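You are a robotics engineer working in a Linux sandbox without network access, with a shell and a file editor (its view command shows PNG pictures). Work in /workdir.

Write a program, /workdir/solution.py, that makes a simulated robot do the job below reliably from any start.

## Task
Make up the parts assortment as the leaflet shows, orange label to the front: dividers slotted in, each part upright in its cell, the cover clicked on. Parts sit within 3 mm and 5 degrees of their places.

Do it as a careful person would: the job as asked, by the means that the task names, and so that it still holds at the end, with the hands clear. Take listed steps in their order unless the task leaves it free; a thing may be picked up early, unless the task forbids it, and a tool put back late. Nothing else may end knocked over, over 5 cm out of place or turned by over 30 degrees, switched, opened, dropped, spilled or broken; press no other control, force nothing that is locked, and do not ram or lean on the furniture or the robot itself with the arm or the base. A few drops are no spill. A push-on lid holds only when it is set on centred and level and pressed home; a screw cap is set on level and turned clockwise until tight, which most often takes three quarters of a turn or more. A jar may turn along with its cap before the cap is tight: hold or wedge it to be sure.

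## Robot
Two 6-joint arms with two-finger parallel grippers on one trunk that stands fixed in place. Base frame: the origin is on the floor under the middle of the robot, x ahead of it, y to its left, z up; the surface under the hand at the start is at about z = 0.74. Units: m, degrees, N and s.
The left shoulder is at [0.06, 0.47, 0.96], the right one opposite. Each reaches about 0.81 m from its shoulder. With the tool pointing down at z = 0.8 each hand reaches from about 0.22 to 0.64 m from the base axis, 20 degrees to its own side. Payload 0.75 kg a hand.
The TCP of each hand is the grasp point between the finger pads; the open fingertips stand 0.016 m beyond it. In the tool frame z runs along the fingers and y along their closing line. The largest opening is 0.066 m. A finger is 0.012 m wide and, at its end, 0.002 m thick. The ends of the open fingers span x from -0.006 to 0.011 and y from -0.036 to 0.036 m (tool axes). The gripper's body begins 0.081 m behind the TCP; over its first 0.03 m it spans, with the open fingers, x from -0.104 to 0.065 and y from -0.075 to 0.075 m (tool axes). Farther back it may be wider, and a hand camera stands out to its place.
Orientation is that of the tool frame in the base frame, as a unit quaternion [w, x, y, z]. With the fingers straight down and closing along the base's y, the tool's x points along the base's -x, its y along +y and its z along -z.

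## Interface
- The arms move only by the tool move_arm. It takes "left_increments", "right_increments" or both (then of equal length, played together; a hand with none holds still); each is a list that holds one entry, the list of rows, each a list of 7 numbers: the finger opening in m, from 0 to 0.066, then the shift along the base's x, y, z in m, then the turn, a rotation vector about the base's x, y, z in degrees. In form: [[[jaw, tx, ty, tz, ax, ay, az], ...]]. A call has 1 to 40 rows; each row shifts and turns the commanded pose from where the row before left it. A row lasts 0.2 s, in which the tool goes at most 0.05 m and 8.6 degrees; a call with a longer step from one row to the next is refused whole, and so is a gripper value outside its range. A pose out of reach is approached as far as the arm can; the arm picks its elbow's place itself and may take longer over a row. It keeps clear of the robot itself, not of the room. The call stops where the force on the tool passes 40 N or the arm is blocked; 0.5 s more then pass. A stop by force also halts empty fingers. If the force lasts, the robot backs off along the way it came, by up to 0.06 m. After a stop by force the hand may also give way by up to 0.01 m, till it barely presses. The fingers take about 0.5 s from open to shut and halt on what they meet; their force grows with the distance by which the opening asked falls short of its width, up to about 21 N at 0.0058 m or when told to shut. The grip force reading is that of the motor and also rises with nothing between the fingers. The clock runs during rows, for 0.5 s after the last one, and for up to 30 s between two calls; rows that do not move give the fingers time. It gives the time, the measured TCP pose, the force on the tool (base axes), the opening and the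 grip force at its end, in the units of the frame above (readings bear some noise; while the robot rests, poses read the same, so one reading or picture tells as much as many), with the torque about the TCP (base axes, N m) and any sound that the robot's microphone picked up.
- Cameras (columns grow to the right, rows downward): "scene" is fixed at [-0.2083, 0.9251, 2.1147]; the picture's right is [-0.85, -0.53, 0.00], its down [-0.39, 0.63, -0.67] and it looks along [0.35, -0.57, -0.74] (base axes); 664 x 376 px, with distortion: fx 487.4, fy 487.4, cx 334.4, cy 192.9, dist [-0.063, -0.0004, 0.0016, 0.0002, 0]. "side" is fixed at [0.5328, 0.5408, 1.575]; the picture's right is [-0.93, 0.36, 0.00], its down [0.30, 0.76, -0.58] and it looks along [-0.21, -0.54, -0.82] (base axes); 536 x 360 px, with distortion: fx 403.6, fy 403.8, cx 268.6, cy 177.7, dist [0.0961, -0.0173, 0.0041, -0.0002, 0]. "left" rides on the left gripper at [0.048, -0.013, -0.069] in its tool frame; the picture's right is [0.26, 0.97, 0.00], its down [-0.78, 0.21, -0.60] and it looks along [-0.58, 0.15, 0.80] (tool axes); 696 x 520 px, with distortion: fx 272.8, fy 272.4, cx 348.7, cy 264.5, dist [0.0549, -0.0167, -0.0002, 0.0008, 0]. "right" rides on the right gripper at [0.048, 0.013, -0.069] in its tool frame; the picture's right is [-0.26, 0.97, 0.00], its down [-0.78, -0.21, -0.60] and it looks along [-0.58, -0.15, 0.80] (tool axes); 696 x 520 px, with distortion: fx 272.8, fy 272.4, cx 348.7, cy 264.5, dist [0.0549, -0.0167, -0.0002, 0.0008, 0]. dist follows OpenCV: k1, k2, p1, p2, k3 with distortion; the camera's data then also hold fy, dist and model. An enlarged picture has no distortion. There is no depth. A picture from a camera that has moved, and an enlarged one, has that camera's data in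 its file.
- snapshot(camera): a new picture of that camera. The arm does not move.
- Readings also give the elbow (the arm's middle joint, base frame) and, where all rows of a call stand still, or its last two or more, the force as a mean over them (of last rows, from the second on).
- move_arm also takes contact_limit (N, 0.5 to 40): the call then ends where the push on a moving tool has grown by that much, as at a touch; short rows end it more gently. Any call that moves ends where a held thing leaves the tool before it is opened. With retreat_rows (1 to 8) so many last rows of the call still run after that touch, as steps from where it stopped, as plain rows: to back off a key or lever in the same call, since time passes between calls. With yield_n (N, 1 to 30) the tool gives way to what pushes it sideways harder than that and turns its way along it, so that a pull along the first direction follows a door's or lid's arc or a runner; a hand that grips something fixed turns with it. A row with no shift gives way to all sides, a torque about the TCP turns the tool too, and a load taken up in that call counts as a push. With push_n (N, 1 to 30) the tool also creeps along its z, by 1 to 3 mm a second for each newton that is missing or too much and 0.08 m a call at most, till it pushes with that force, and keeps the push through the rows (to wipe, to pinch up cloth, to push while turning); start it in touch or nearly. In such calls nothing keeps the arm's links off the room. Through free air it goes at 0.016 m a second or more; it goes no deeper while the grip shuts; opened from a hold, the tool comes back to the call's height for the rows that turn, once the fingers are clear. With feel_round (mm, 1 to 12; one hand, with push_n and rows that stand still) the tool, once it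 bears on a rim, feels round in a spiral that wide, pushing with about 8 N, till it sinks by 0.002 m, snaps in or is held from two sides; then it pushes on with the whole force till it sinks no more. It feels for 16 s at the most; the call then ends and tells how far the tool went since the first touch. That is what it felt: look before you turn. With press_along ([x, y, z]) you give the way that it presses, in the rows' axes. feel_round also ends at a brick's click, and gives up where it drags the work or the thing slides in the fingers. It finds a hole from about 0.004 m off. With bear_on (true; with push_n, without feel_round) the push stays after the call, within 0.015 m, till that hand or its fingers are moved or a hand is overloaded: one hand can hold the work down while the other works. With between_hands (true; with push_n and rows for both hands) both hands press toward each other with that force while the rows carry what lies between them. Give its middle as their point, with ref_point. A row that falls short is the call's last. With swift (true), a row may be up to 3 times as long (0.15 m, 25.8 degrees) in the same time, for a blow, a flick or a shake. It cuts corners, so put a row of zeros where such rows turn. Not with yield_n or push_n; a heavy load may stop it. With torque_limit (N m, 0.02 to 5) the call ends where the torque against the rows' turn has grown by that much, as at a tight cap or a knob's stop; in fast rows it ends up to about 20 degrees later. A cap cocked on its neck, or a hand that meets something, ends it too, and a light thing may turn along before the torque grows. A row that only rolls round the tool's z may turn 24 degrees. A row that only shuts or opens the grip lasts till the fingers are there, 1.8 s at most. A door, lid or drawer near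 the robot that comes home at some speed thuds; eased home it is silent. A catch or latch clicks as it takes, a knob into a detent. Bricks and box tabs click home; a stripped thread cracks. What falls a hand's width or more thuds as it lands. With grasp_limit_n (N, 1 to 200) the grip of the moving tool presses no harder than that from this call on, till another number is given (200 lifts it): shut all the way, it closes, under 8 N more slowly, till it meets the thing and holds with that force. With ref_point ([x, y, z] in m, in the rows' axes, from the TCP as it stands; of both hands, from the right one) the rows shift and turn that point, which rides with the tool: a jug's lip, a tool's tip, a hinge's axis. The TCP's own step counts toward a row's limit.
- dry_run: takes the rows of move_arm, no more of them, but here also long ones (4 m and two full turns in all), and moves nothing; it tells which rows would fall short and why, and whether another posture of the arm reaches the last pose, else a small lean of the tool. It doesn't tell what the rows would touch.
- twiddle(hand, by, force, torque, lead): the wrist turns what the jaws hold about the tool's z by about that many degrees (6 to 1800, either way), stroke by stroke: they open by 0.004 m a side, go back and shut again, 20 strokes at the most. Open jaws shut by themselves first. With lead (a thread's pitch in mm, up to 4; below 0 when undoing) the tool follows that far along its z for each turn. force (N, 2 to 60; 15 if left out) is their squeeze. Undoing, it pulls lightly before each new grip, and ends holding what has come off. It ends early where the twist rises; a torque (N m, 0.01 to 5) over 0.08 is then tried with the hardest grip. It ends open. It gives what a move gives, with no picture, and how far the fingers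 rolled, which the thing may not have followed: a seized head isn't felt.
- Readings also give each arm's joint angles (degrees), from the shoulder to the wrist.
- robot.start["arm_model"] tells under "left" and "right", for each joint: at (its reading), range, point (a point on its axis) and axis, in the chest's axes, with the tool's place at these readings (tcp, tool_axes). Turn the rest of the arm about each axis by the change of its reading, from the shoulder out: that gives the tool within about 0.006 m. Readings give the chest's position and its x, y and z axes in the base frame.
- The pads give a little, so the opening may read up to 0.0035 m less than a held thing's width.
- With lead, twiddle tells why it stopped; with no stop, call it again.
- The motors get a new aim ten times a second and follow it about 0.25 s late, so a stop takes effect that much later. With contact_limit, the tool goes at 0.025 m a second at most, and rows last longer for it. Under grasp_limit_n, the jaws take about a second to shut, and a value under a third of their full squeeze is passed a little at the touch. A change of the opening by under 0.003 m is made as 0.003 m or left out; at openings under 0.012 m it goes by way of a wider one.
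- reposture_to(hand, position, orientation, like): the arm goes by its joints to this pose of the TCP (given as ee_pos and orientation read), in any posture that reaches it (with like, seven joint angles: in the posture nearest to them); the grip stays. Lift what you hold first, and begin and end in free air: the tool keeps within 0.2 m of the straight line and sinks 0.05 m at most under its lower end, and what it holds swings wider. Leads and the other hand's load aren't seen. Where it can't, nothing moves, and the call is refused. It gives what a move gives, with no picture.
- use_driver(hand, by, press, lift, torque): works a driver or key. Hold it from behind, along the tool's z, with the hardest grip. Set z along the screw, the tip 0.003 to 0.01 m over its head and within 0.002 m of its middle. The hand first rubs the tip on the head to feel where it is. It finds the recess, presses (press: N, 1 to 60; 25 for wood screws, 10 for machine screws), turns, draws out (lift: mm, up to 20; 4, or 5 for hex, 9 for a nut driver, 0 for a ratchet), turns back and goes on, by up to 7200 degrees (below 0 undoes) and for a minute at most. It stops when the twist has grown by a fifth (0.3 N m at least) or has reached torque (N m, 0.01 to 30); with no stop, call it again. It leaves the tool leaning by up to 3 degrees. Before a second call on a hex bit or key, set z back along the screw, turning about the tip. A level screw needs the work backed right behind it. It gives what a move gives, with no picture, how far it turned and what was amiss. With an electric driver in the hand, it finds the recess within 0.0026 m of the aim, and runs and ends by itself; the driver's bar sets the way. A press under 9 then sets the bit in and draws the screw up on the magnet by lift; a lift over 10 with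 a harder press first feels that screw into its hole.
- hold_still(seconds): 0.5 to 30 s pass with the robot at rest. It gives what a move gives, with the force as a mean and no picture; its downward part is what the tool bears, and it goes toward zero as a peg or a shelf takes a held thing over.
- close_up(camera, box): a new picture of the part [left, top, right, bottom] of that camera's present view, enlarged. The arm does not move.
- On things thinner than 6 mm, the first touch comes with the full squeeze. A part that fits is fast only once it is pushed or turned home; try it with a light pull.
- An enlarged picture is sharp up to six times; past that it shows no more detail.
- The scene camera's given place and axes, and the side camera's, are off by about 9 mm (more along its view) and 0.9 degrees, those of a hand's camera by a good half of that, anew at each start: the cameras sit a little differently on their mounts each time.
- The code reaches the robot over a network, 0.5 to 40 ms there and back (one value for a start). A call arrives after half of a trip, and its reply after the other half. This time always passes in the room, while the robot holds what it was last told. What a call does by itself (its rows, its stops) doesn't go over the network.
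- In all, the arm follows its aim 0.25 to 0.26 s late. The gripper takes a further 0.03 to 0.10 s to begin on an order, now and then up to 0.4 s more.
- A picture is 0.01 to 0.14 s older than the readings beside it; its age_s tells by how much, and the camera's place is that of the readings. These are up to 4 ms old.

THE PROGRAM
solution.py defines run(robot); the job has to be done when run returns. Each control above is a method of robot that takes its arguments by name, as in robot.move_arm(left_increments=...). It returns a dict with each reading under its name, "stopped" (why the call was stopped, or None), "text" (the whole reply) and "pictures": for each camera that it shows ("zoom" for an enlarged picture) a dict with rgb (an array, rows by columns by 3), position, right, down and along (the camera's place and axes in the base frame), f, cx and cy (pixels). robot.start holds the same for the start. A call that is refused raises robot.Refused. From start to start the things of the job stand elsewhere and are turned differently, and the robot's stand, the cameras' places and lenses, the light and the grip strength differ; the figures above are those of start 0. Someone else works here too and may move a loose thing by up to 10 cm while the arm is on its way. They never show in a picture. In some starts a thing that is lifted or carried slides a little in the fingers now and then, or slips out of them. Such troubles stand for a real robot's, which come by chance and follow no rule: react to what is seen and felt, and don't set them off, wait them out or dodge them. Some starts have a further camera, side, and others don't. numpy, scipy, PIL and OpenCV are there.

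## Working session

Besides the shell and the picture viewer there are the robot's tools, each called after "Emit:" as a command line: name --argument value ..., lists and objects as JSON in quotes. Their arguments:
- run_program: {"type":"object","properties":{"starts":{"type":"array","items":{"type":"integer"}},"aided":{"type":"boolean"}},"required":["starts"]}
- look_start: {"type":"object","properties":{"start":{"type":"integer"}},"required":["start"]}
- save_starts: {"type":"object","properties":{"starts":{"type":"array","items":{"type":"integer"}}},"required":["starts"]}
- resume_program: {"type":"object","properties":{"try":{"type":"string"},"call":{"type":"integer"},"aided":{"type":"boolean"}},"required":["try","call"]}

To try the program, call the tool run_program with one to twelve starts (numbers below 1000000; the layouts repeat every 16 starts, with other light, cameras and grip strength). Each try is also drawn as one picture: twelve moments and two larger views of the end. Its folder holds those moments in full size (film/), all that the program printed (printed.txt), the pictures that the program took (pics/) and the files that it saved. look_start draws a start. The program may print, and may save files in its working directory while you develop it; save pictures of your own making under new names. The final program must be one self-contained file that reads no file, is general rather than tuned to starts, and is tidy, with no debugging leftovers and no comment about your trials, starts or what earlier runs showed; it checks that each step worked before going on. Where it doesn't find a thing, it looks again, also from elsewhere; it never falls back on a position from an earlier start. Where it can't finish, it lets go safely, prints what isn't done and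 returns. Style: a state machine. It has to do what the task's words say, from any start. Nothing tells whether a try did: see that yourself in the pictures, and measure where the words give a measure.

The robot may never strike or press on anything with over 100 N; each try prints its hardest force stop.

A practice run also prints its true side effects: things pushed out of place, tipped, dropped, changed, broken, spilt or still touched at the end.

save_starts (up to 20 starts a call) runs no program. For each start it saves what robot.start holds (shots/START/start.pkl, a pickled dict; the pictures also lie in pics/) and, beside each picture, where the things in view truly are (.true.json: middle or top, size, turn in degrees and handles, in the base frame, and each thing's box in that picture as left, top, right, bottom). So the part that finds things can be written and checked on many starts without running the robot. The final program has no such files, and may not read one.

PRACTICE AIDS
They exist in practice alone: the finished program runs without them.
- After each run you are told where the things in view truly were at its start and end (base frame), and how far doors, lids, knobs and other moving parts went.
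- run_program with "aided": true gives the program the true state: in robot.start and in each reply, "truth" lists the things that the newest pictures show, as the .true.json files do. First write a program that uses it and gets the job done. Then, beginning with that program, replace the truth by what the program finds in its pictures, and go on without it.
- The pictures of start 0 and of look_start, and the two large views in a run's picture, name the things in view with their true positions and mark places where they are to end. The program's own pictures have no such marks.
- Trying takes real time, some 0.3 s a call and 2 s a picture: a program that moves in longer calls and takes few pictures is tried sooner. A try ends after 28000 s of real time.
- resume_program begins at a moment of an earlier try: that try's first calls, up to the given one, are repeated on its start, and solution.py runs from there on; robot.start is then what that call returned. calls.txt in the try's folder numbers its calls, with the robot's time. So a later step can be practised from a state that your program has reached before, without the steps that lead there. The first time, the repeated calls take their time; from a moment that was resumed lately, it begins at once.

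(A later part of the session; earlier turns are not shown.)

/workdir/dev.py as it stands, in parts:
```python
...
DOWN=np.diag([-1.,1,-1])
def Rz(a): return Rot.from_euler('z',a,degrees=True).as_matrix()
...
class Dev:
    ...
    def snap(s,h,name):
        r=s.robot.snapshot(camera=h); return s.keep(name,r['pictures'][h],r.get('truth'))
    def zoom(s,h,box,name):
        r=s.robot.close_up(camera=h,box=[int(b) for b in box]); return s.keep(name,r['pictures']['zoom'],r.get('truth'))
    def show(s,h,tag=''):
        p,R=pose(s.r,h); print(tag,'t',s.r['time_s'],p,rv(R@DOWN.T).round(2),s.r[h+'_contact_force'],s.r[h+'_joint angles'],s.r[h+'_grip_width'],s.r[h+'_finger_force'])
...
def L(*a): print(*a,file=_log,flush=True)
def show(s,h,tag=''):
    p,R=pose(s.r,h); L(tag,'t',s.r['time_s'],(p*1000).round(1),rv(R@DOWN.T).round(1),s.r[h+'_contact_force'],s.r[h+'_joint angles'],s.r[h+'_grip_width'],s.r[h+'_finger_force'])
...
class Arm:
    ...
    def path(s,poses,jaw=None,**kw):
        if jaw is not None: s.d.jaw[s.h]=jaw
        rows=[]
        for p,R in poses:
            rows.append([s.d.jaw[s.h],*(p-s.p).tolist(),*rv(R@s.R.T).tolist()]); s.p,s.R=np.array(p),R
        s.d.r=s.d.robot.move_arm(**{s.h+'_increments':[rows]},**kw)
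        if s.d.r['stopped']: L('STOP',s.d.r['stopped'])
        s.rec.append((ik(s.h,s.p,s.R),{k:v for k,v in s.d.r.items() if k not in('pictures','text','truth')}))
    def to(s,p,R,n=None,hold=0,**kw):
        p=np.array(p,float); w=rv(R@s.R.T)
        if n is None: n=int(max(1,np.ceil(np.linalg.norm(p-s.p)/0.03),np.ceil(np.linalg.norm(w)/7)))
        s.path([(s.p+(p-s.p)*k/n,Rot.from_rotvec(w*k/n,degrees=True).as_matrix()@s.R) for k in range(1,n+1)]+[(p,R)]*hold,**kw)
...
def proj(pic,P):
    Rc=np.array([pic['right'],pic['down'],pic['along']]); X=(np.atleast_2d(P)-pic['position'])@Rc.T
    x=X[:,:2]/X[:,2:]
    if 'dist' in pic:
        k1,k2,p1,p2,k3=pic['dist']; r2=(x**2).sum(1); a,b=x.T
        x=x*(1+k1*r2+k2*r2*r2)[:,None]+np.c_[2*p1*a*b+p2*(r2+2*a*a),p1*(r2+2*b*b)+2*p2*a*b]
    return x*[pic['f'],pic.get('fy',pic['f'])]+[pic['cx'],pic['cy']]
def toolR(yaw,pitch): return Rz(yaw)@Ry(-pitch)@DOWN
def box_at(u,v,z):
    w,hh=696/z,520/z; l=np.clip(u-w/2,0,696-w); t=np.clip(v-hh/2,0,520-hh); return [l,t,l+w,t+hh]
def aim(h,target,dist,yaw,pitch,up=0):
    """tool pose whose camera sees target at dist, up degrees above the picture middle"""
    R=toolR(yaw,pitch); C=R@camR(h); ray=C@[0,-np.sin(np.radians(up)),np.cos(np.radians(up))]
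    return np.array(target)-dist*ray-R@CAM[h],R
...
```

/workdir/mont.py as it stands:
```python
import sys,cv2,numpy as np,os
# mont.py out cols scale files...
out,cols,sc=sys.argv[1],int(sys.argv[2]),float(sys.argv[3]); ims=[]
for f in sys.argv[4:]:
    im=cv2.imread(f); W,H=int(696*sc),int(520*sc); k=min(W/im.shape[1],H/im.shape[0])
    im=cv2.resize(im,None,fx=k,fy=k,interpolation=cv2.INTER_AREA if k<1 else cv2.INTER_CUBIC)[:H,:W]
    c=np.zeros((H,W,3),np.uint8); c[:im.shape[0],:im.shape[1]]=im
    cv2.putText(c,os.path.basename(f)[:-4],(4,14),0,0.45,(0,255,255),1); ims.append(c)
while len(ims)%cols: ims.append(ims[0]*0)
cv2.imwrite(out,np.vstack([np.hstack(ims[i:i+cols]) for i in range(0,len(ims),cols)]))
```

View /workdir/my/m1.png

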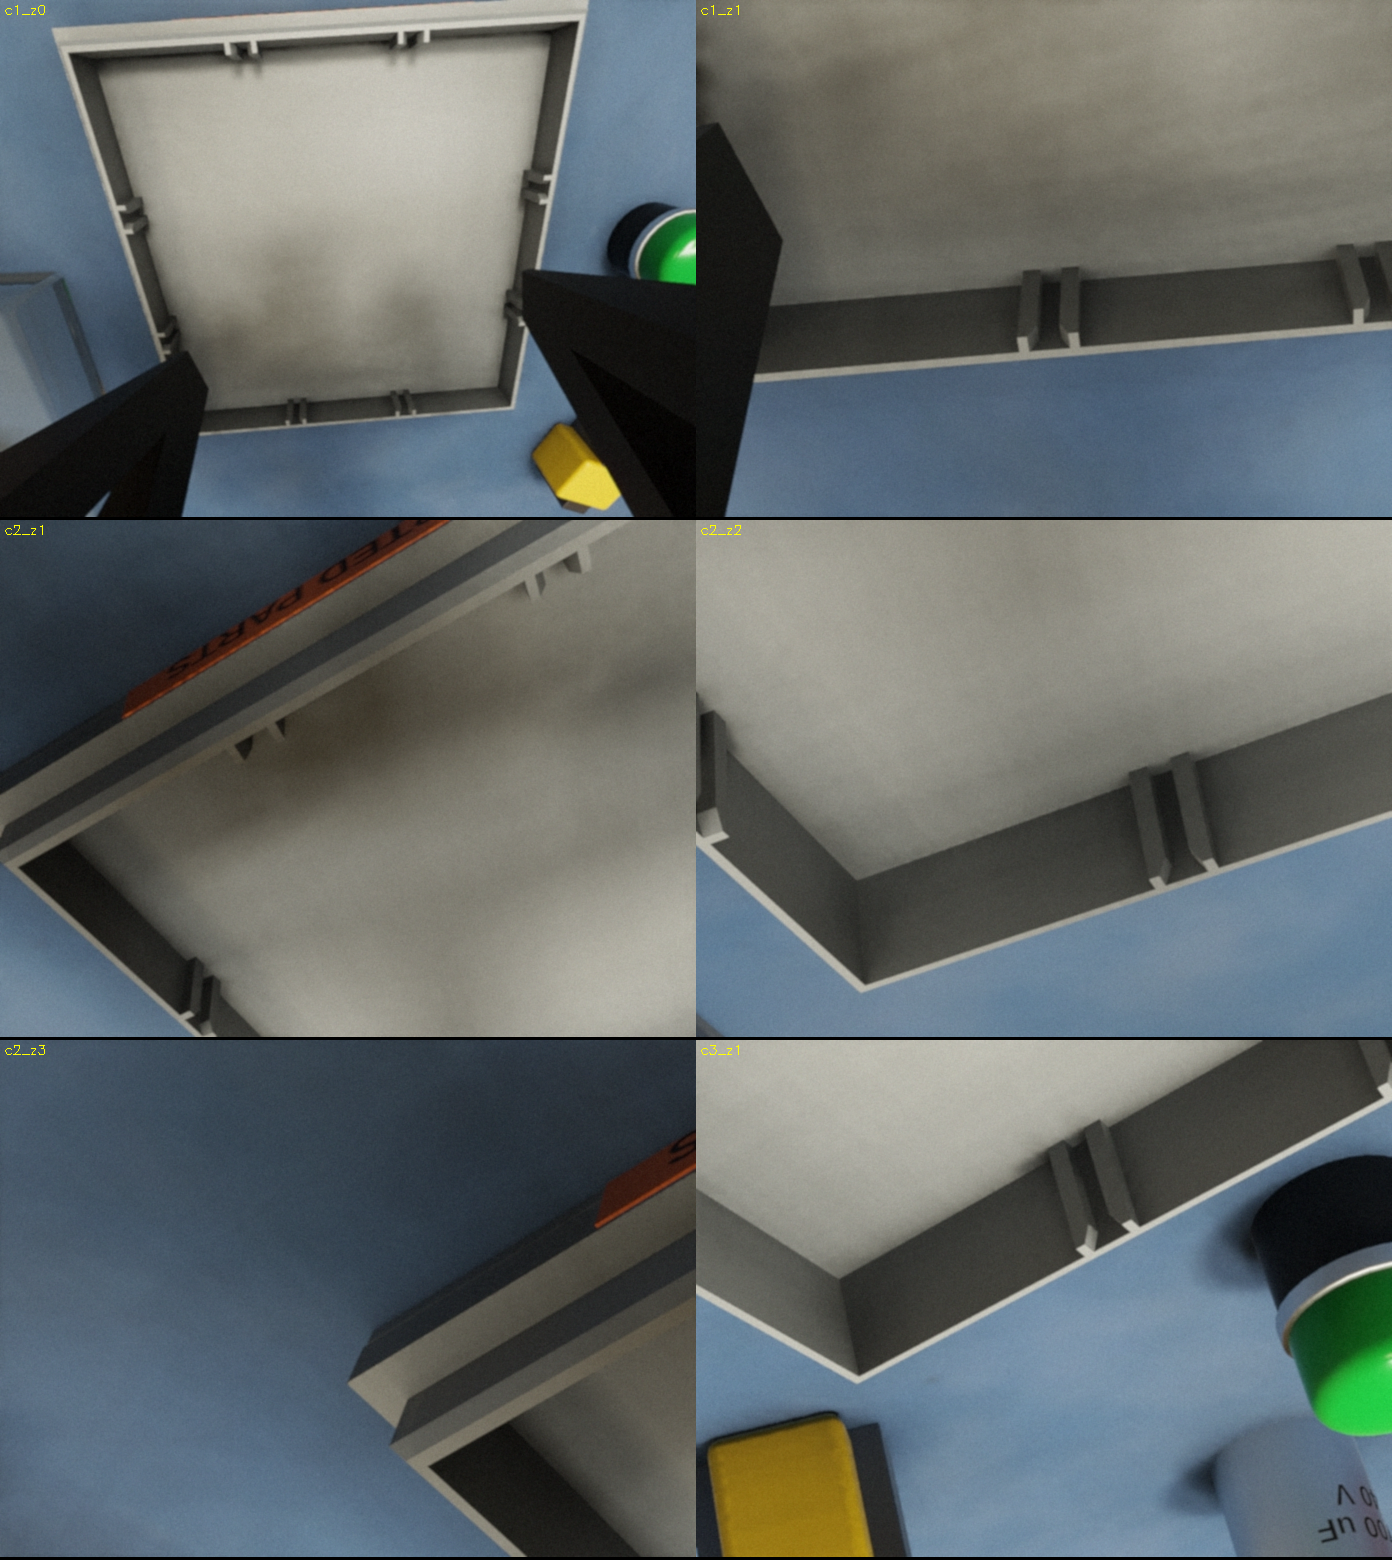

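View /workdir/my/m2.png

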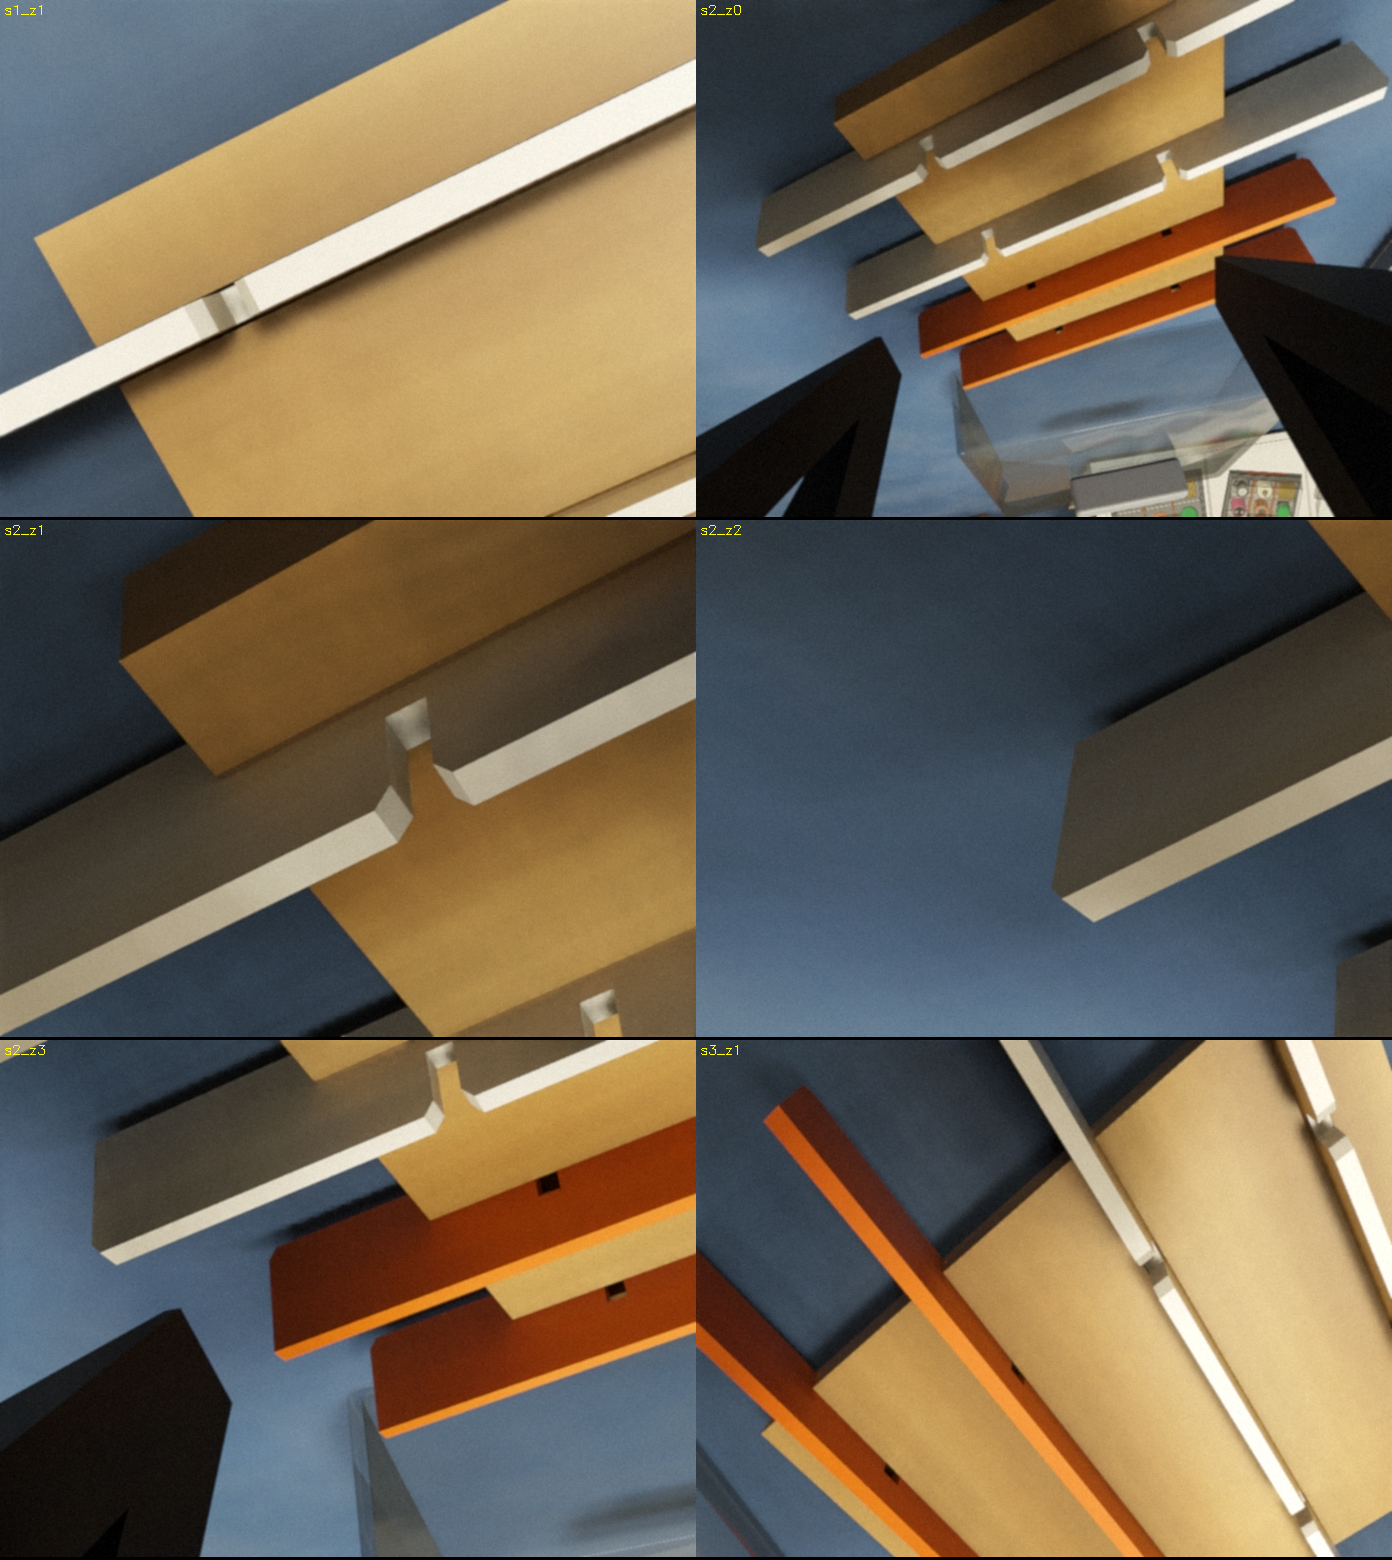

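```bash
cd /workdir; R=runs/007_start10; python3 mont.py my/m1.png 2 1 $R/v1.png $R/v2_z0.png $R/v1_z1.png $R/leaf.png $R/g1_z0.png $R/g2_z0.png
```

```text
(no output)
```

View /workdir/my/m1.png

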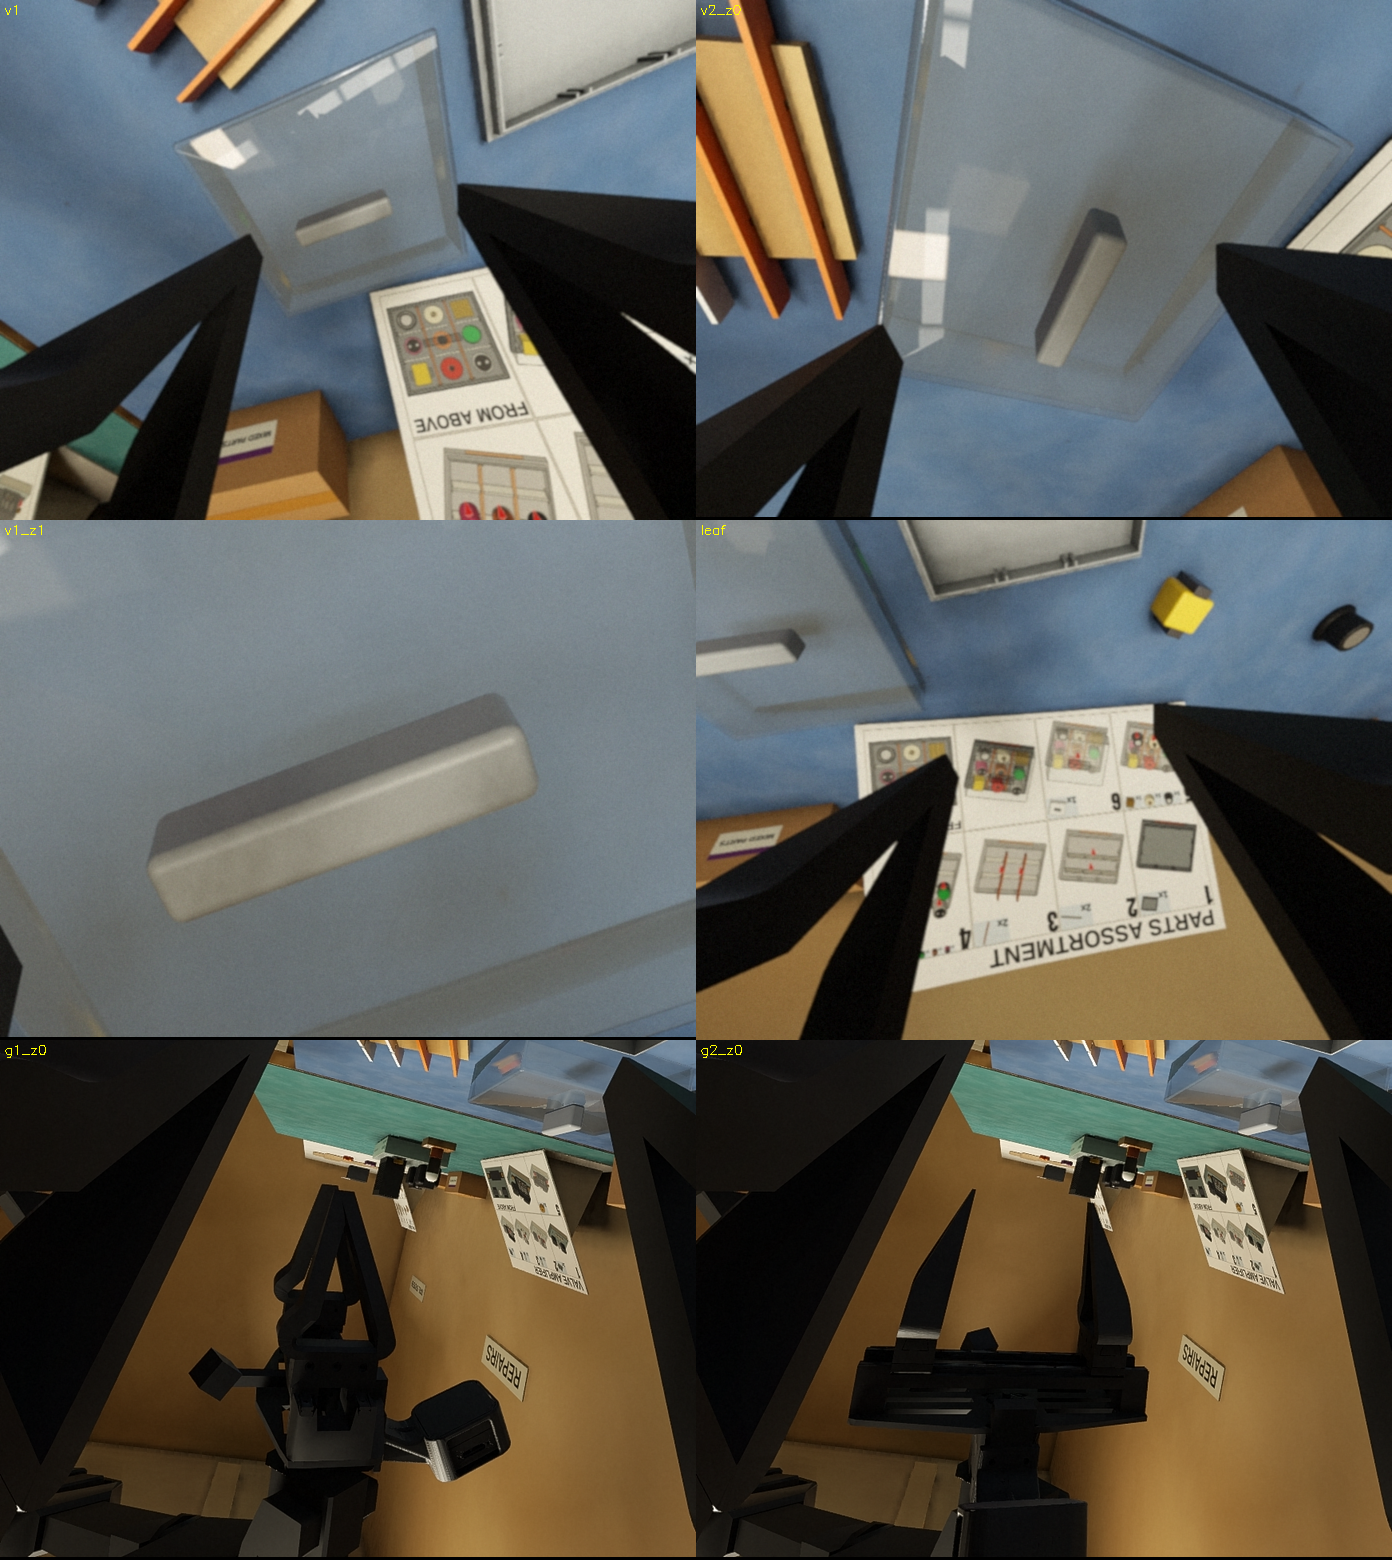

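```bash
cd /workdir; cat > solution.py <<'E'
import sys; sys.path.insert(0,'/workdir')
from dev import *
def run(robot):
    d=Dev(robot); h='right'; a=Arm(d,h); l=Arm(d,'left')
    l.to([0.30,0.35,1.0],DOWN)
    C=np.array([0.403,-0.131,0.74]); yaw=62
    n=Rz(yaw)@[-1,0,0]  # short wall, facing the right shoulder
    P=C+n*0.082; R=toolR(yaw-90,0)
    a.to(P+[0,0,0.08],R,jaw=0.03,hold=1); a.show('above'); d.snap(h,'k0')
    a.to(P+[0,0,0.016+0.016],R,hold=1,n=6); a.show('down'); d.snap(h,'k1'); d.zoom(h,box_at(348,264,3),'k1z')
    a.to(a.p,a.R,jaw=0,n=5); a.show('shut'); d.show(h); d.snap(h,'k2'); d.zoom(h,box_at(348,264,3),'k2z')
    a.to(a.p+[0,0,0.03],a.R,n=5); a.show('lift'); d.show(h); r=d.snap(h,'k3'); L([t for t in r['extra'] if 'case' in t['name']])
    C2=C+[0.0,0.07,0]; n=Rz(yaw-45)@[-1,0,0]
    a.to(np.r_[(C2+n*0.082)[:2],a.p[2]],toolR(yaw-135,0),n=12); a.show('turn'); r=d.snap(h,'k4'); L([t for t in r['extra'] if 'case' in t['name']])
    a.to(a.p-[0,0,0.03],a.R,n=5); a.show('set')
    a.to(a.p,a.R,jaw=0.03,n=3)
    a.to(a.p+[0,0,0.1],a.R,n=5); r=d.snap(h,'k5'); L([t for t in r['extra'] if 'case' in t['name']])
E
```

```text
(no output)
```

Emit:
run_program --starts '[6]' --aided true

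```text
start 6: the program ran to its end; ended at 18 s after 17 calls; force stops 0; side effects: none; picture: runs/008_start6/film.png
truly, at the start (base frame, m): grey assortment case middle [0.403, -0.131, 0.752], turned 62.0 degrees; long white divider middle [0.316, -0.371, 0.754], turned -83.0 degrees; long white divider middle [0.348, -0.367, 0.754], turned -83.0 degrees; short orange divider middle [0.381, -0.362, 0.754], turned -83.0 degrees; short orange divider middle [0.414, -0.358, 0.754], turned -83.0 degrees; silver capacitor middle [0.564, 0.003, 0.763], turned 92.0 degrees; red wire spool middle [0.592, -0.189, 0.758], turned -115.0 degrees; yellow transformer middle [0.569, -0.079, 0.759], turned -98.0 degrees; green pilot lamp middle [0.31, 0.255, 0.761], turned -24.0 degrees; copper choke middle [0.491, 0.304, 0.758], turned 120.0 degrees; pink capacitor middle [0.328, 0.184, 0.761], turned -167.0 degrees; gold heat sink middle [0.727, 0.202, 0.757], turned 114.0 degrees; cream rheostat middle [0.3, 0.033, 0.763], turned 134.0 degrees; fluted black knob middle [0.57, 0.153, 0.757], turned 97.0 degrees; clear cover middle [0.547, -0.358, 0.775], turned -92.0 degrees; divider stand middle [0.365, -0.365, 0.745], turned -83.0 degrees
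truly, at the end (base frame, m): grey assortment case middle [0.409, -0.133, 0.752], turned 61.0 degrees; long white divider middle [0.316, -0.371, 0.754], turned -83.0 degrees; long white divider middle [0.348, -0.367, 0.754], turned -83.0 degrees; short orange divider middle [0.381, -0.362, 0.754], turned -83.0 degrees; short orange divider middle [0.414, -0.358, 0.754], turned -83.0 degrees; silver capacitor middle [0.564, 0.003, 0.763], turned 92.0 degrees; red wire spool middle [0.592, -0.189, 0.758], turned -115.0 degrees; yellow transformer middle [0.569, -0.079, 0.759], turned -98.0 degrees; green pilot lamp middle [0.31, 0.255, 0.761], turned -24.0 degrees; copper choke middle [0.491, 0.304, 0.758], turned 120.0 degrees; pink capacitor middle [0.328, 0.184, 0.761], turned -167.0 degrees; gold heat sink middle [0.727, 0.202, 0.757], turned 114.0 degrees; cream rheostat middle [0.3, 0.033, 0.763], turned 134.0 degrees; fluted black knob middle [0.57, 0.153, 0.757], turned 97.0 degrees; clear cover middle [0.547, -0.358, 0.775], turned -92.0 degrees; divider stand middle [0.365, -0.365, 0.745], turned -83.0 degrees
```

```bash
cd /workdir; R=$(ls -d runs/008*); cat $R/log.txt | sed 's/qc-qr.*dp/dp/; s/  */ /g'; python3 mont.py my/m1.png 3 0.66 $R/k0.png $R/k1.png $R/k1z.png $R/k2z.png $R/k3.png $R/k5.png
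```

```text
above 4.9 qc-qm [ 0.09 0.88 -0.22 0.61 -0.33 -0.06] dp [ 1.1 -2.1 5.3] [0.7, 0.3, 2.5]
down 6.8 qc-qm [ 0.16 1.04 -0.72 0.55 -0.05 -0.01] dp [-0. -3.2 4.7] [0.5, -0.3, 3.2]
shut 8.6 qc-qm [ 0.04 1.04 -0.73 0.73 0.18 -0.15] dp [ 0.3 -2.4 4.7] [3.1, 1.2, 6.6]
 t 8.6 [ 364.8 -205.8 776.7] [ 0.1 -0.7 -27.7] [3.1, 1.2, 6.6] [41.1, 28.6, 0.0, 108.1, -0.6, 42.7, 69.3] 0.0019 30.2
STOP stopped in row 4 (right hand): the held thing left the tool; the commanded pose is now the measured one
lift 10.4 qc-qm [-0.05 -1.39 -1.33 0.64 2.07 -0.16] dp [ -3.9 -5.1 -14.8] [0.8, 1.1, -0.1]
 t 10.4 [ 360.6 -208.5 787.2] [ -0.8 0. -27.7] [0.8, 1.1, -0.1] [41.2, 27.1, 0.0, 108.1, -0.6, 45.5, 69.3] 0.0 23.4
[{'name': 'grey assortment case', 'centre': [0.399, -0.137, 0.752], 'size': [0.177, 0.165, 0.024], 'yaw': 62.0, 'tilt': 0, 'foot_top_z': [0.74, 0.764]}]
turn 13.3 qc-qm [ 0.22 -1.04 -1.65 0.52 1.31 0.57] dp [ -2.6 -9.5 -15.4] [-4.6, -6.8, 2.8]
[{'name': 'grey assortment case', 'centre': [0.399, -0.137, 0.752], 'size': [0.177, 0.165, 0.024], 'yaw': 62.0, 'tilt': 0, 'foot_top_z': [0.74, 0.764]}]
set 14.9 qc-qm [-0.02 -0.88 -0.83 0.4 0.67 0.38] dp [ -2.8 -5.7 -10.5] [-3.1, -4.5, 5.9]
[{'name': 'grey assortment case', 'centre': [0.409, -0.133, 0.752], 'size': [0.177, 0.165, 0.024], 'yaw': 61.0, 'tilt': 0, 'foot_top_z': [0.74, 0.764]}]
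```

View /workdir/my/m1.png

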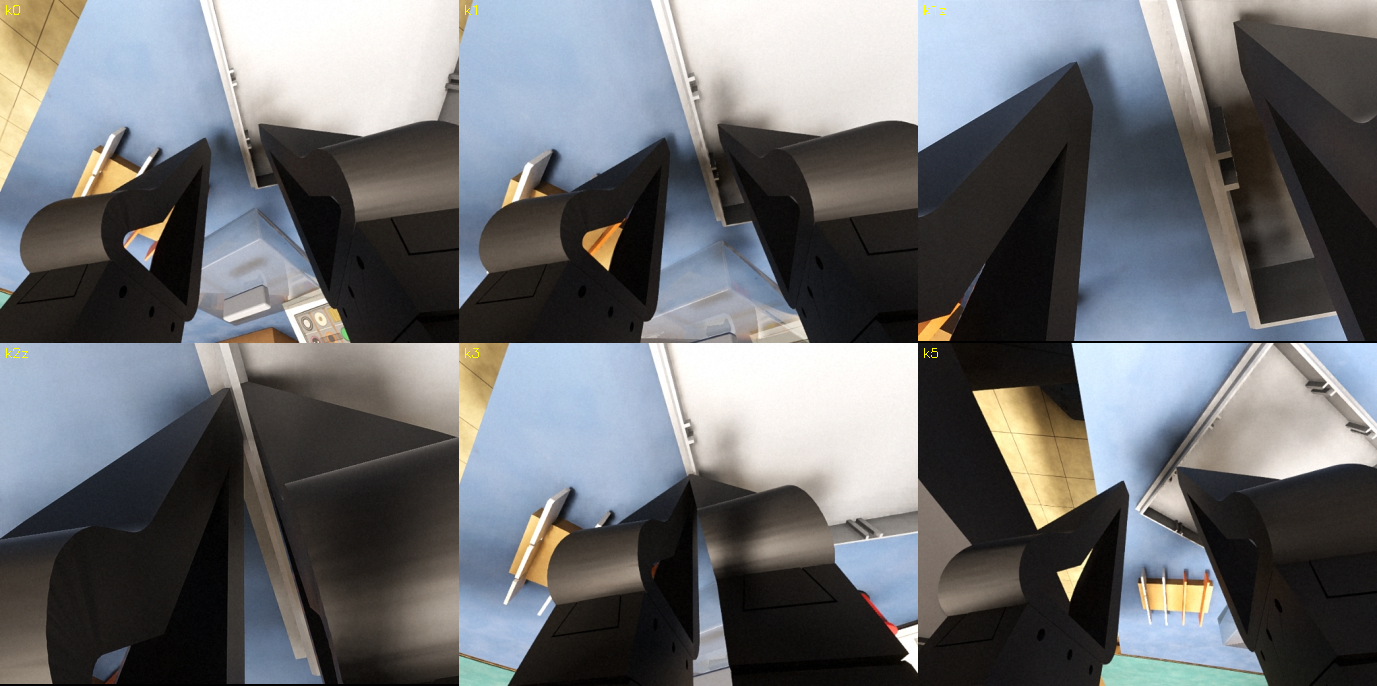

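```bash
cd /workdir; cat > solution.py <<'E'
import sys; sys.path.insert(0,'/workdir')
from dev import *
def run(robot):
    d=Dev(robot); h='right'; a=Arm(d,h); l=Arm(d,'left')
    l.to([0.30,0.35,1.0],DOWN)
    C=np.array([0.403,-0.131,0.74]); yaw=62
    n=Rz(yaw)@[-1,0,0]  # short wall, facing the right shoulder
    P=C+n*0.080; R=toolR(yaw-90,0)
    T=lambda r:L([(t['centre'],t['yaw'],t['tilt']) for t in r['extra'] if 'case' in t['name']])
    a.to(P+[0,0,0.08],R,jaw=0.02,hold=1); a.show('above')
    a.to(P+[0,0,0.016+0.006],R,hold=1,n=6); a.show('down'); d.zoom(h,box_at(348,224,3),'k1z')
    a.to(a.p,a.R,jaw=0,n=5); a.show('shut'); d.show(h); d.zoom(h,box_at(348,224,3),'k2z')
    a.to(a.p+[0,0,0.016],a.R,n=5); a.show('lift'); d.show(h); T(d.snap(h,'k3'))
    C2=C+[0.0,0.07,0]; n=Rz(yaw-45)@[-1,0,0]
    a.to(np.r_[(C2+n*0.080)[:2],a.p[2]],toolR(yaw-135,0),n=12); a.show('turn'); T(d.snap(h,'k4'))
    a.to(a.p-[0,0,0.016],a.R,n=5); a.show('set')
    a.to(a.p,a.R,jaw=0.03,n=3)
    a.to(a.p+[0,0,0.1],a.R,n=5); T(d.snap(h,'k5'))
E
```

```text
(no output)
```

Emit:
run_program --starts '[6]' --aided true

```text
start 6: the program ran to its end; ended at 18 s after 14 calls; force stops 0; side effects: none; picture: runs/009_start6/film.png
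truly, at the start (base frame, m): grey assortment case middle [0.403, -0.131, 0.752], turned 62.0 degrees; long white divider middle [0.316, -0.371, 0.754], turned -83.0 degrees; long white divider middle [0.348, -0.367, 0.754], turned -83.0 degrees; short orange divider middle [0.381, -0.362, 0.754], turned -83.0 degrees; short orange divider middle [0.414, -0.358, 0.754], turned -83.0 degrees; silver capacitor middle [0.564, 0.003, 0.763], turned 92.0 degrees; red wire spool middle [0.592, -0.189, 0.758], turned -115.0 degrees; yellow transformer middle [0.569, -0.079, 0.759], turned -98.0 degrees; green pilot lamp middle [0.31, 0.255, 0.761], turned -24.0 degrees; copper choke middle [0.491, 0.304, 0.758], turned 120.0 degrees; pink capacitor middle [0.328, 0.184, 0.761], turned -167.0 degrees; gold heat sink middle [0.727, 0.202, 0.757], turned 114.0 degrees; cream rheostat middle [0.3, 0.033, 0.763], turned 134.0 degrees; fluted black knob middle [0.57, 0.153, 0.757], turned 97.0 degrees; clear cover middle [0.547, -0.358, 0.775], turned -92.0 degrees; divider stand middle [0.365, -0.365, 0.745], turned -83.0 degrees
truly, at the end (base frame, m): grey assortment case middle [0.393, -0.074, 0.752], turned 62.0 degrees; long white divider middle [0.316, -0.371, 0.754], turned -83.0 degrees; long white divider middle [0.348, -0.367, 0.754], turned -83.0 degrees; short orange divider middle [0.381, -0.362, 0.754], turned -83.0 degrees; short orange divider middle [0.414, -0.358, 0.754], turned -83.0 degrees; silver capacitor middle [0.564, 0.003, 0.763], turned 92.0 degrees; red wire spool middle [0.592, -0.189, 0.758], turned -115.0 degrees; yellow transformer middle [0.569, -0.079, 0.759], turned -98.0 degrees; green pilot lamp middle [0.31, 0.255, 0.761], turned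 -24.0 degrees; copper choke middle [0.491, 0.304, 0.758], turned 120.0 degrees; pink capacitor middle [0.328, 0.184, 0.761], turned -167.0 degrees; gold heat sink middle [0.727, 0.202, 0.757], turned 114.0 degrees; cream rheostat middle [0.3, 0.033, 0.763], turned 134.0 degrees; fluted black knob middle [0.57, 0.153, 0.757], turned 97.0 degrees; clear cover middle [0.547, -0.358, 0.775], turned -92.0 degrees; divider stand middle [0.365, -0.365, 0.745], turned -83.0 degrees
```

```bash
cd /workdir; R=$(ls -d runs/009*); cat $R/log.txt | sed 's/qc-qr.*dp/dp/; s/  */ /g'; python3 mont.py my/m1.png 3 0.6 $R/k1z.png $R/k2z.png $R/k4.png
```

```text
above 4.9 qc-qm [ 0.04 0.93 -0.32 0.61 -0.28 0. ] dp [ 0.6 -2.1 5.3] [0.7, 0.5, 2.5]
down 6.8 qc-qm [ 0.08 1. -0.66 0.7 -0.02 -0.21] dp [ 0.4 -2.7 4.8] [1.5, 0.3, 2.9]
shut 8.6 qc-qm [-0.14 0.95 -0.77 1.09 0.19 -0.72] dp [-0.3 -2.4 4. ] [1.7, 0.5, 1.9]
 t 8.6 [ 365.1 -204. 766. ] [ -0.1 -0.8 -27.8] [1.7, 0.5, 1.9] [41.4, 30.3, 0.0, 107.7, -1.1, 41.5, 70.0] 0.0 23.5
lift 10.1 qc-qm [-0.18 -0.32 -0.99 1.08 0.43 -0.73] dp [-4.1 -5.5 -5.8] [2.9, 2.5, -4.6]
 t 10.1 [ 361.3 -207.1 772.2] [ -1.2 -0.1 -27.8] [2.9, 2.5, -4.6] [41.5, 29.4, 0.0, 107.8, -1.0, 43.7, 70.0] 0.0 23.4
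[([0.393, -0.074, 0.752], 62.0, 0)]
turn 13.2 qc-qm [-0.27 0.23 -0.59 1.51 -0.95 -0.94] dp [-2. -6.5 -0.5] [-4.3, -6.5, 2.7]
[([0.393, -0.074, 0.752], 62.0, 0)]
set 14.7 qc-qm [-0.29 0.29 -0.32 1.55 -1.29 -1.01] dp [-1.6 -5.7 1.2] [-2.7, -4.4, 2.1]
[([0.393, -0.074, 0.752], 62.0, 0)]
```

View /workdir/my/m1.png

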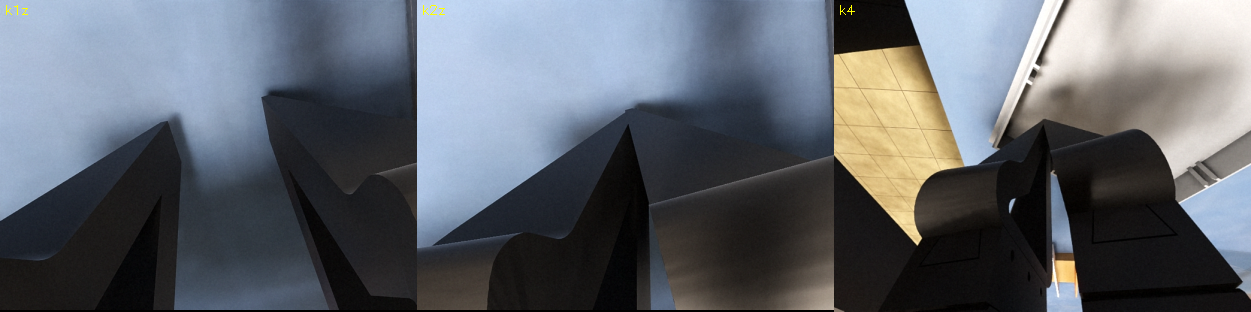

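```bash
cd /workdir
cat > solution.py <<'E'
import sys; sys.path.insert(0,'/workdir')
from dev import *
def run(robot):
    d=Dev(robot); h='right'; a=Arm(d,h); l=Arm(d,'left')
    l.to([0.30,0.35,1.0],DOWN)
    C=np.array([0.403,-0.131,0.74]); yaw=62
    def T(r):
        t=[t for t in r['extra'] if 'case' in t['name']][0]; L(t['centre'],t['yaw'],t['tilt']); return np.r_[t['centre'][:2],0.74]
    for z in (0.08,0.06,0.05,0.045):
        n=Rz(yaw)@[-1,0,0]; P=C+n*0.080; R=toolR(yaw-90,0)
        a.to(P+[0,0,z],R,jaw=0.02,hold=1); a.show('above'); C=T(d.snap(h,'k0'))
    P=C+n*0.080
    a.to(P+[0,0,0.016+0.006],R,hold=1,n=6); a.show('down'); d.zoom(h,box_at(348,224,3),'k1z')
    a.to(a.p,a.R,jaw=0,n=5); a.show('shut'); d.show(h); d.zoom(h,box_at(348,224,3),'k2z')
    a.to(a.p+[0,0,0.016],a.R,n=5); a.show('lift'); d.show(h); C=T(d.snap(h,'k3'))
    C2=C+[0.0,0.07,0]; n=Rz(yaw-45)@[-1,0,0]
    a.to(np.r_[(C2+n*0.080)[:2],a.p[2]],toolR(yaw-135,0),n=12); a.show('turn'); T(d.snap(h,'k4'))
    a.to(a.p-[0,0,0.016],a.R,n=5); a.show('set')
    a.to(a.p,a.R,jaw=0.03,n=3)
    a.to(a.p+[0,0,0.1],a.R,n=5); T(d.snap(h,'k5'))
E
```

```text
(no output)
```

Emit:
run_program --starts '[6]' --aided true

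```text
start 6: the program ran to its end; ended at 20 s after 21 calls; force stops 0; side effects: none; picture: runs/010_start6/film.png
truly, at the start (base frame, m): grey assortment case middle [0.403, -0.131, 0.752], turned 62.0 degrees; long white divider middle [0.316, -0.371, 0.754], turned -83.0 degrees; long white divider middle [0.348, -0.367, 0.754], turned -83.0 degrees; short orange divider middle [0.381, -0.362, 0.754], turned -83.0 degrees; short orange divider middle [0.414, -0.358, 0.754], turned -83.0 degrees; silver capacitor middle [0.564, 0.003, 0.763], turned 92.0 degrees; red wire spool middle [0.592, -0.189, 0.758], turned -115.0 degrees; yellow transformer middle [0.569, -0.079, 0.759], turned -98.0 degrees; green pilot lamp middle [0.31, 0.255, 0.761], turned -24.0 degrees; copper choke middle [0.491, 0.304, 0.758], turned 120.0 degrees; pink capacitor middle [0.328, 0.184, 0.761], turned -167.0 degrees; gold heat sink middle [0.727, 0.202, 0.757], turned 114.0 degrees; cream rheostat middle [0.3, 0.033, 0.763], turned 134.0 degrees; fluted black knob middle [0.57, 0.153, 0.757], turned 97.0 degrees; clear cover middle [0.547, -0.358, 0.775], turned -92.0 degrees; divider stand middle [0.365, -0.365, 0.745], turned -83.0 degrees
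truly, at the end (base frame, m): grey assortment case middle [0.397, -0.074, 0.752], turned 16.0 degrees; long white divider middle [0.316, -0.371, 0.754], turned -83.0 degrees; long white divider middle [0.348, -0.367, 0.754], turned -83.0 degrees; short orange divider middle [0.381, -0.362, 0.754], turned -83.0 degrees; short orange divider middle [0.414, -0.358, 0.754], turned -83.0 degrees; silver capacitor middle [0.564, 0.003, 0.763], turned 92.0 degrees; red wire spool middle [0.592, -0.189, 0.758], turned -115.0 degrees; yellow transformer middle [0.569, -0.079, 0.759], turned -98.0 degrees; green pilot lamp middle [0.31, 0.255, 0.761], turned -24.0 degrees; copper choke middle [0.491, 0.304, 0.758], turned 120.0 degrees; pink capacitor middle [0.328, 0.184, 0.761], turned -167.0 degrees; gold heat sink middle [0.727, 0.202, 0.757], turned 114.0 degrees; cream rheostat middle [0.3, 0.033, 0.763], turned 134.0 degrees; fluted black knob middle [0.57, 0.153, 0.757], turned 97.0 degrees; clear cover middle [0.547, -0.358, 0.775], turned -92.0 degrees; divider stand middle [0.365, -0.365, 0.745], turned -83.0 degrees
```

```bash
cd /workdir; R=$(ls -d runs/010*); cat $R/log.txt | sed 's/qc-qr.*dp/dp/; s/  */ /g'; python3 mont.py my/m1.png 3 0.6 $R/k1z.png $R/k2z.png $R/k4.png
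```

```text
above 4.9 qc-qm [-0.07 1.15 -0.7 0.94 0.32 -0.8 ] dp [ 0.7 -2.1 5.3] [1.3, 0.7, 3.2]
[0.403, -0.131, 0.752] 62.0 0
above 5.8 qc-qm [-0.05 1.09 -0.68 0.85 0.3 -0.75] dp [ 0.7 -1.9 5.1] [1.3, 0.3, 2.9]
[0.403, -0.131, 0.752] 62.0 0
above 6.8 qc-qm [-0.07 1.22 -0.65 1.01 0.2 -0.89] dp [ 1.1 -1.8 6.2] [1.4, 0.3, 3.2]
[0.403, -0.131, 0.752] 62.0 0
above 7.8 qc-qm [-0.1 1.1 -0.68 1.02 0.34 -0.95] dp [ 1. -1.6 5.3] [1.7, 1.0, 2.4]
[0.403, -0.131, 0.752] 62.0 0
down 9.7 qc-qm [-0.1 1.22 -0.95 1.09 0.5 -1.04] dp [ 0.4 -2.1 5.3] [1.5, 0.8, 2.1]
shut 11.5 qc-qm [-0.1 1.1 -0.85 1.23 0.18 -1.04] dp [-0. -2.9 4.8] [0.1, 0.6, 7.1]
 t 11.5 [ 365.4 -204.5 766.8] [ -0.1 -0.9 -28. ] [0.1, 0.6, 7.1] [41.4, 30.2, 0.0, 107.8, -1.1, 41.6, 70.1] 0.0026 30.1
lift 13.1 qc-qm [-0.32 -0.41 -0.93 1.31 0.43 -1.04] dp [-4.3 -5.1 -6.2] [4.4, 3.4, -6.8]
 t 13.1 [ 361.1 -206.7 771.8] [ -1.3 -0.2 -27.8] [4.4, 3.4, -6.8] [41.5, 29.5, 0.0, 107.8, -1.1, 43.6, 70.1] 0.0026 29.7
[0.399, -0.137, 0.755] 61.0 2
turn 16.0 qc-qm [-0.55 0.24 -0.48 1.5 -1.53 -0.97] dp [-4.6 -6.3 0.1] [-5.2, -7.1, 2.8]
[0.396, -0.075, 0.76] 17.0 4
set 17.6 qc-qm [-0.57 0.62 -0.32 1.39 -1.84 -1.21] dp [-4.3 -4.9 3.8] [-4.4, -5.9, 4.9]
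[0.397, -0.074, 0.752] 16.0 0
```

View /workdir/my/m1.png

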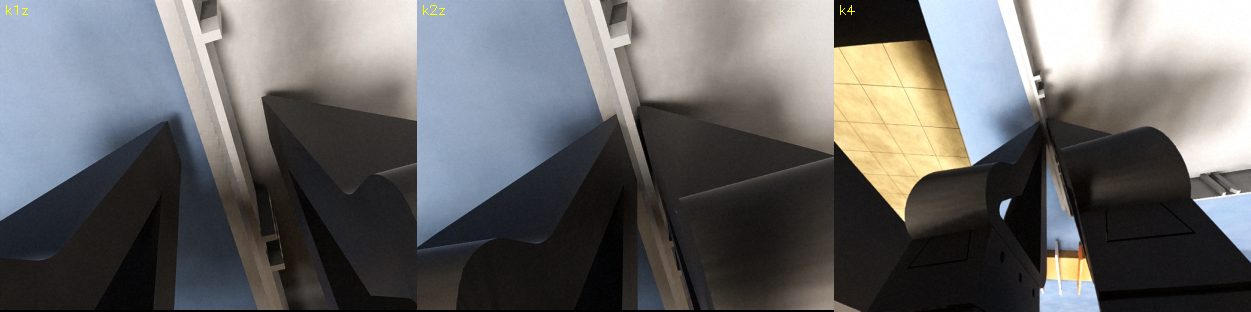

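```bash
cd /workdir
cat > solution.py <<'E'
import sys; sys.path.insert(0,'/workdir')
from dev import *
def run(robot):
    d=Dev(robot); A={'right':Arm(d,'right'),'left':Arm(d,'left')}
    tr={t['name']:t for t in robot.start['truth']}
    for h,sg in(('left',1),('right',-1)):
        a=A[h]; a.to([0.30,0.30*sg if h=='left' else -0.5,1.0],DOWN)
    h='left'; a=A[h]
    for nm in ['silver capacitor','red wire spool','yellow transformer','green pilot lamp','copper choke','pink capacitor','gold heat sink','cream rheostat','fluted black knob']:
        P=np.array(tr[nm]['centre']); az=np.degrees(np.arctan2(P[1]-0.47,P[0]-0.06)); far=np.hypot(P[1]-0.47,P[0]-0.06)
        for k,(dy,pitch,dist,up) in enumerate([(0,5 if far<0.56 else 15,0.17,20),(35,30,0.16,10),(-45,28,0.16,12)]):
            p,R=aim(h,P,dist,az+dy,pitch,up); a.to(p,R,hold=1); pic=d.snap(h,f'{nm.replace(" ","_")}_{k}w')
            u,v=proj(pic,P)[0]; d.zoom(h,box_at(u,v,3.5),f'{nm.replace(" ","_")}_{k}')
    a.to([0.30,0.35,1.0],DOWN)
    h='right'; a=A[h]
    a.to([0.48,-0.16,0.96],toolR(15,20),hold=1); d.snap(h,'leaf')
    for i,(u,v) in enumerate([(300,250),(400,250),(300,330),(400,330)]): d.zoom(h,box_at(u,v,4),f'leaf{i}')
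E
```

```text
(no output)
```

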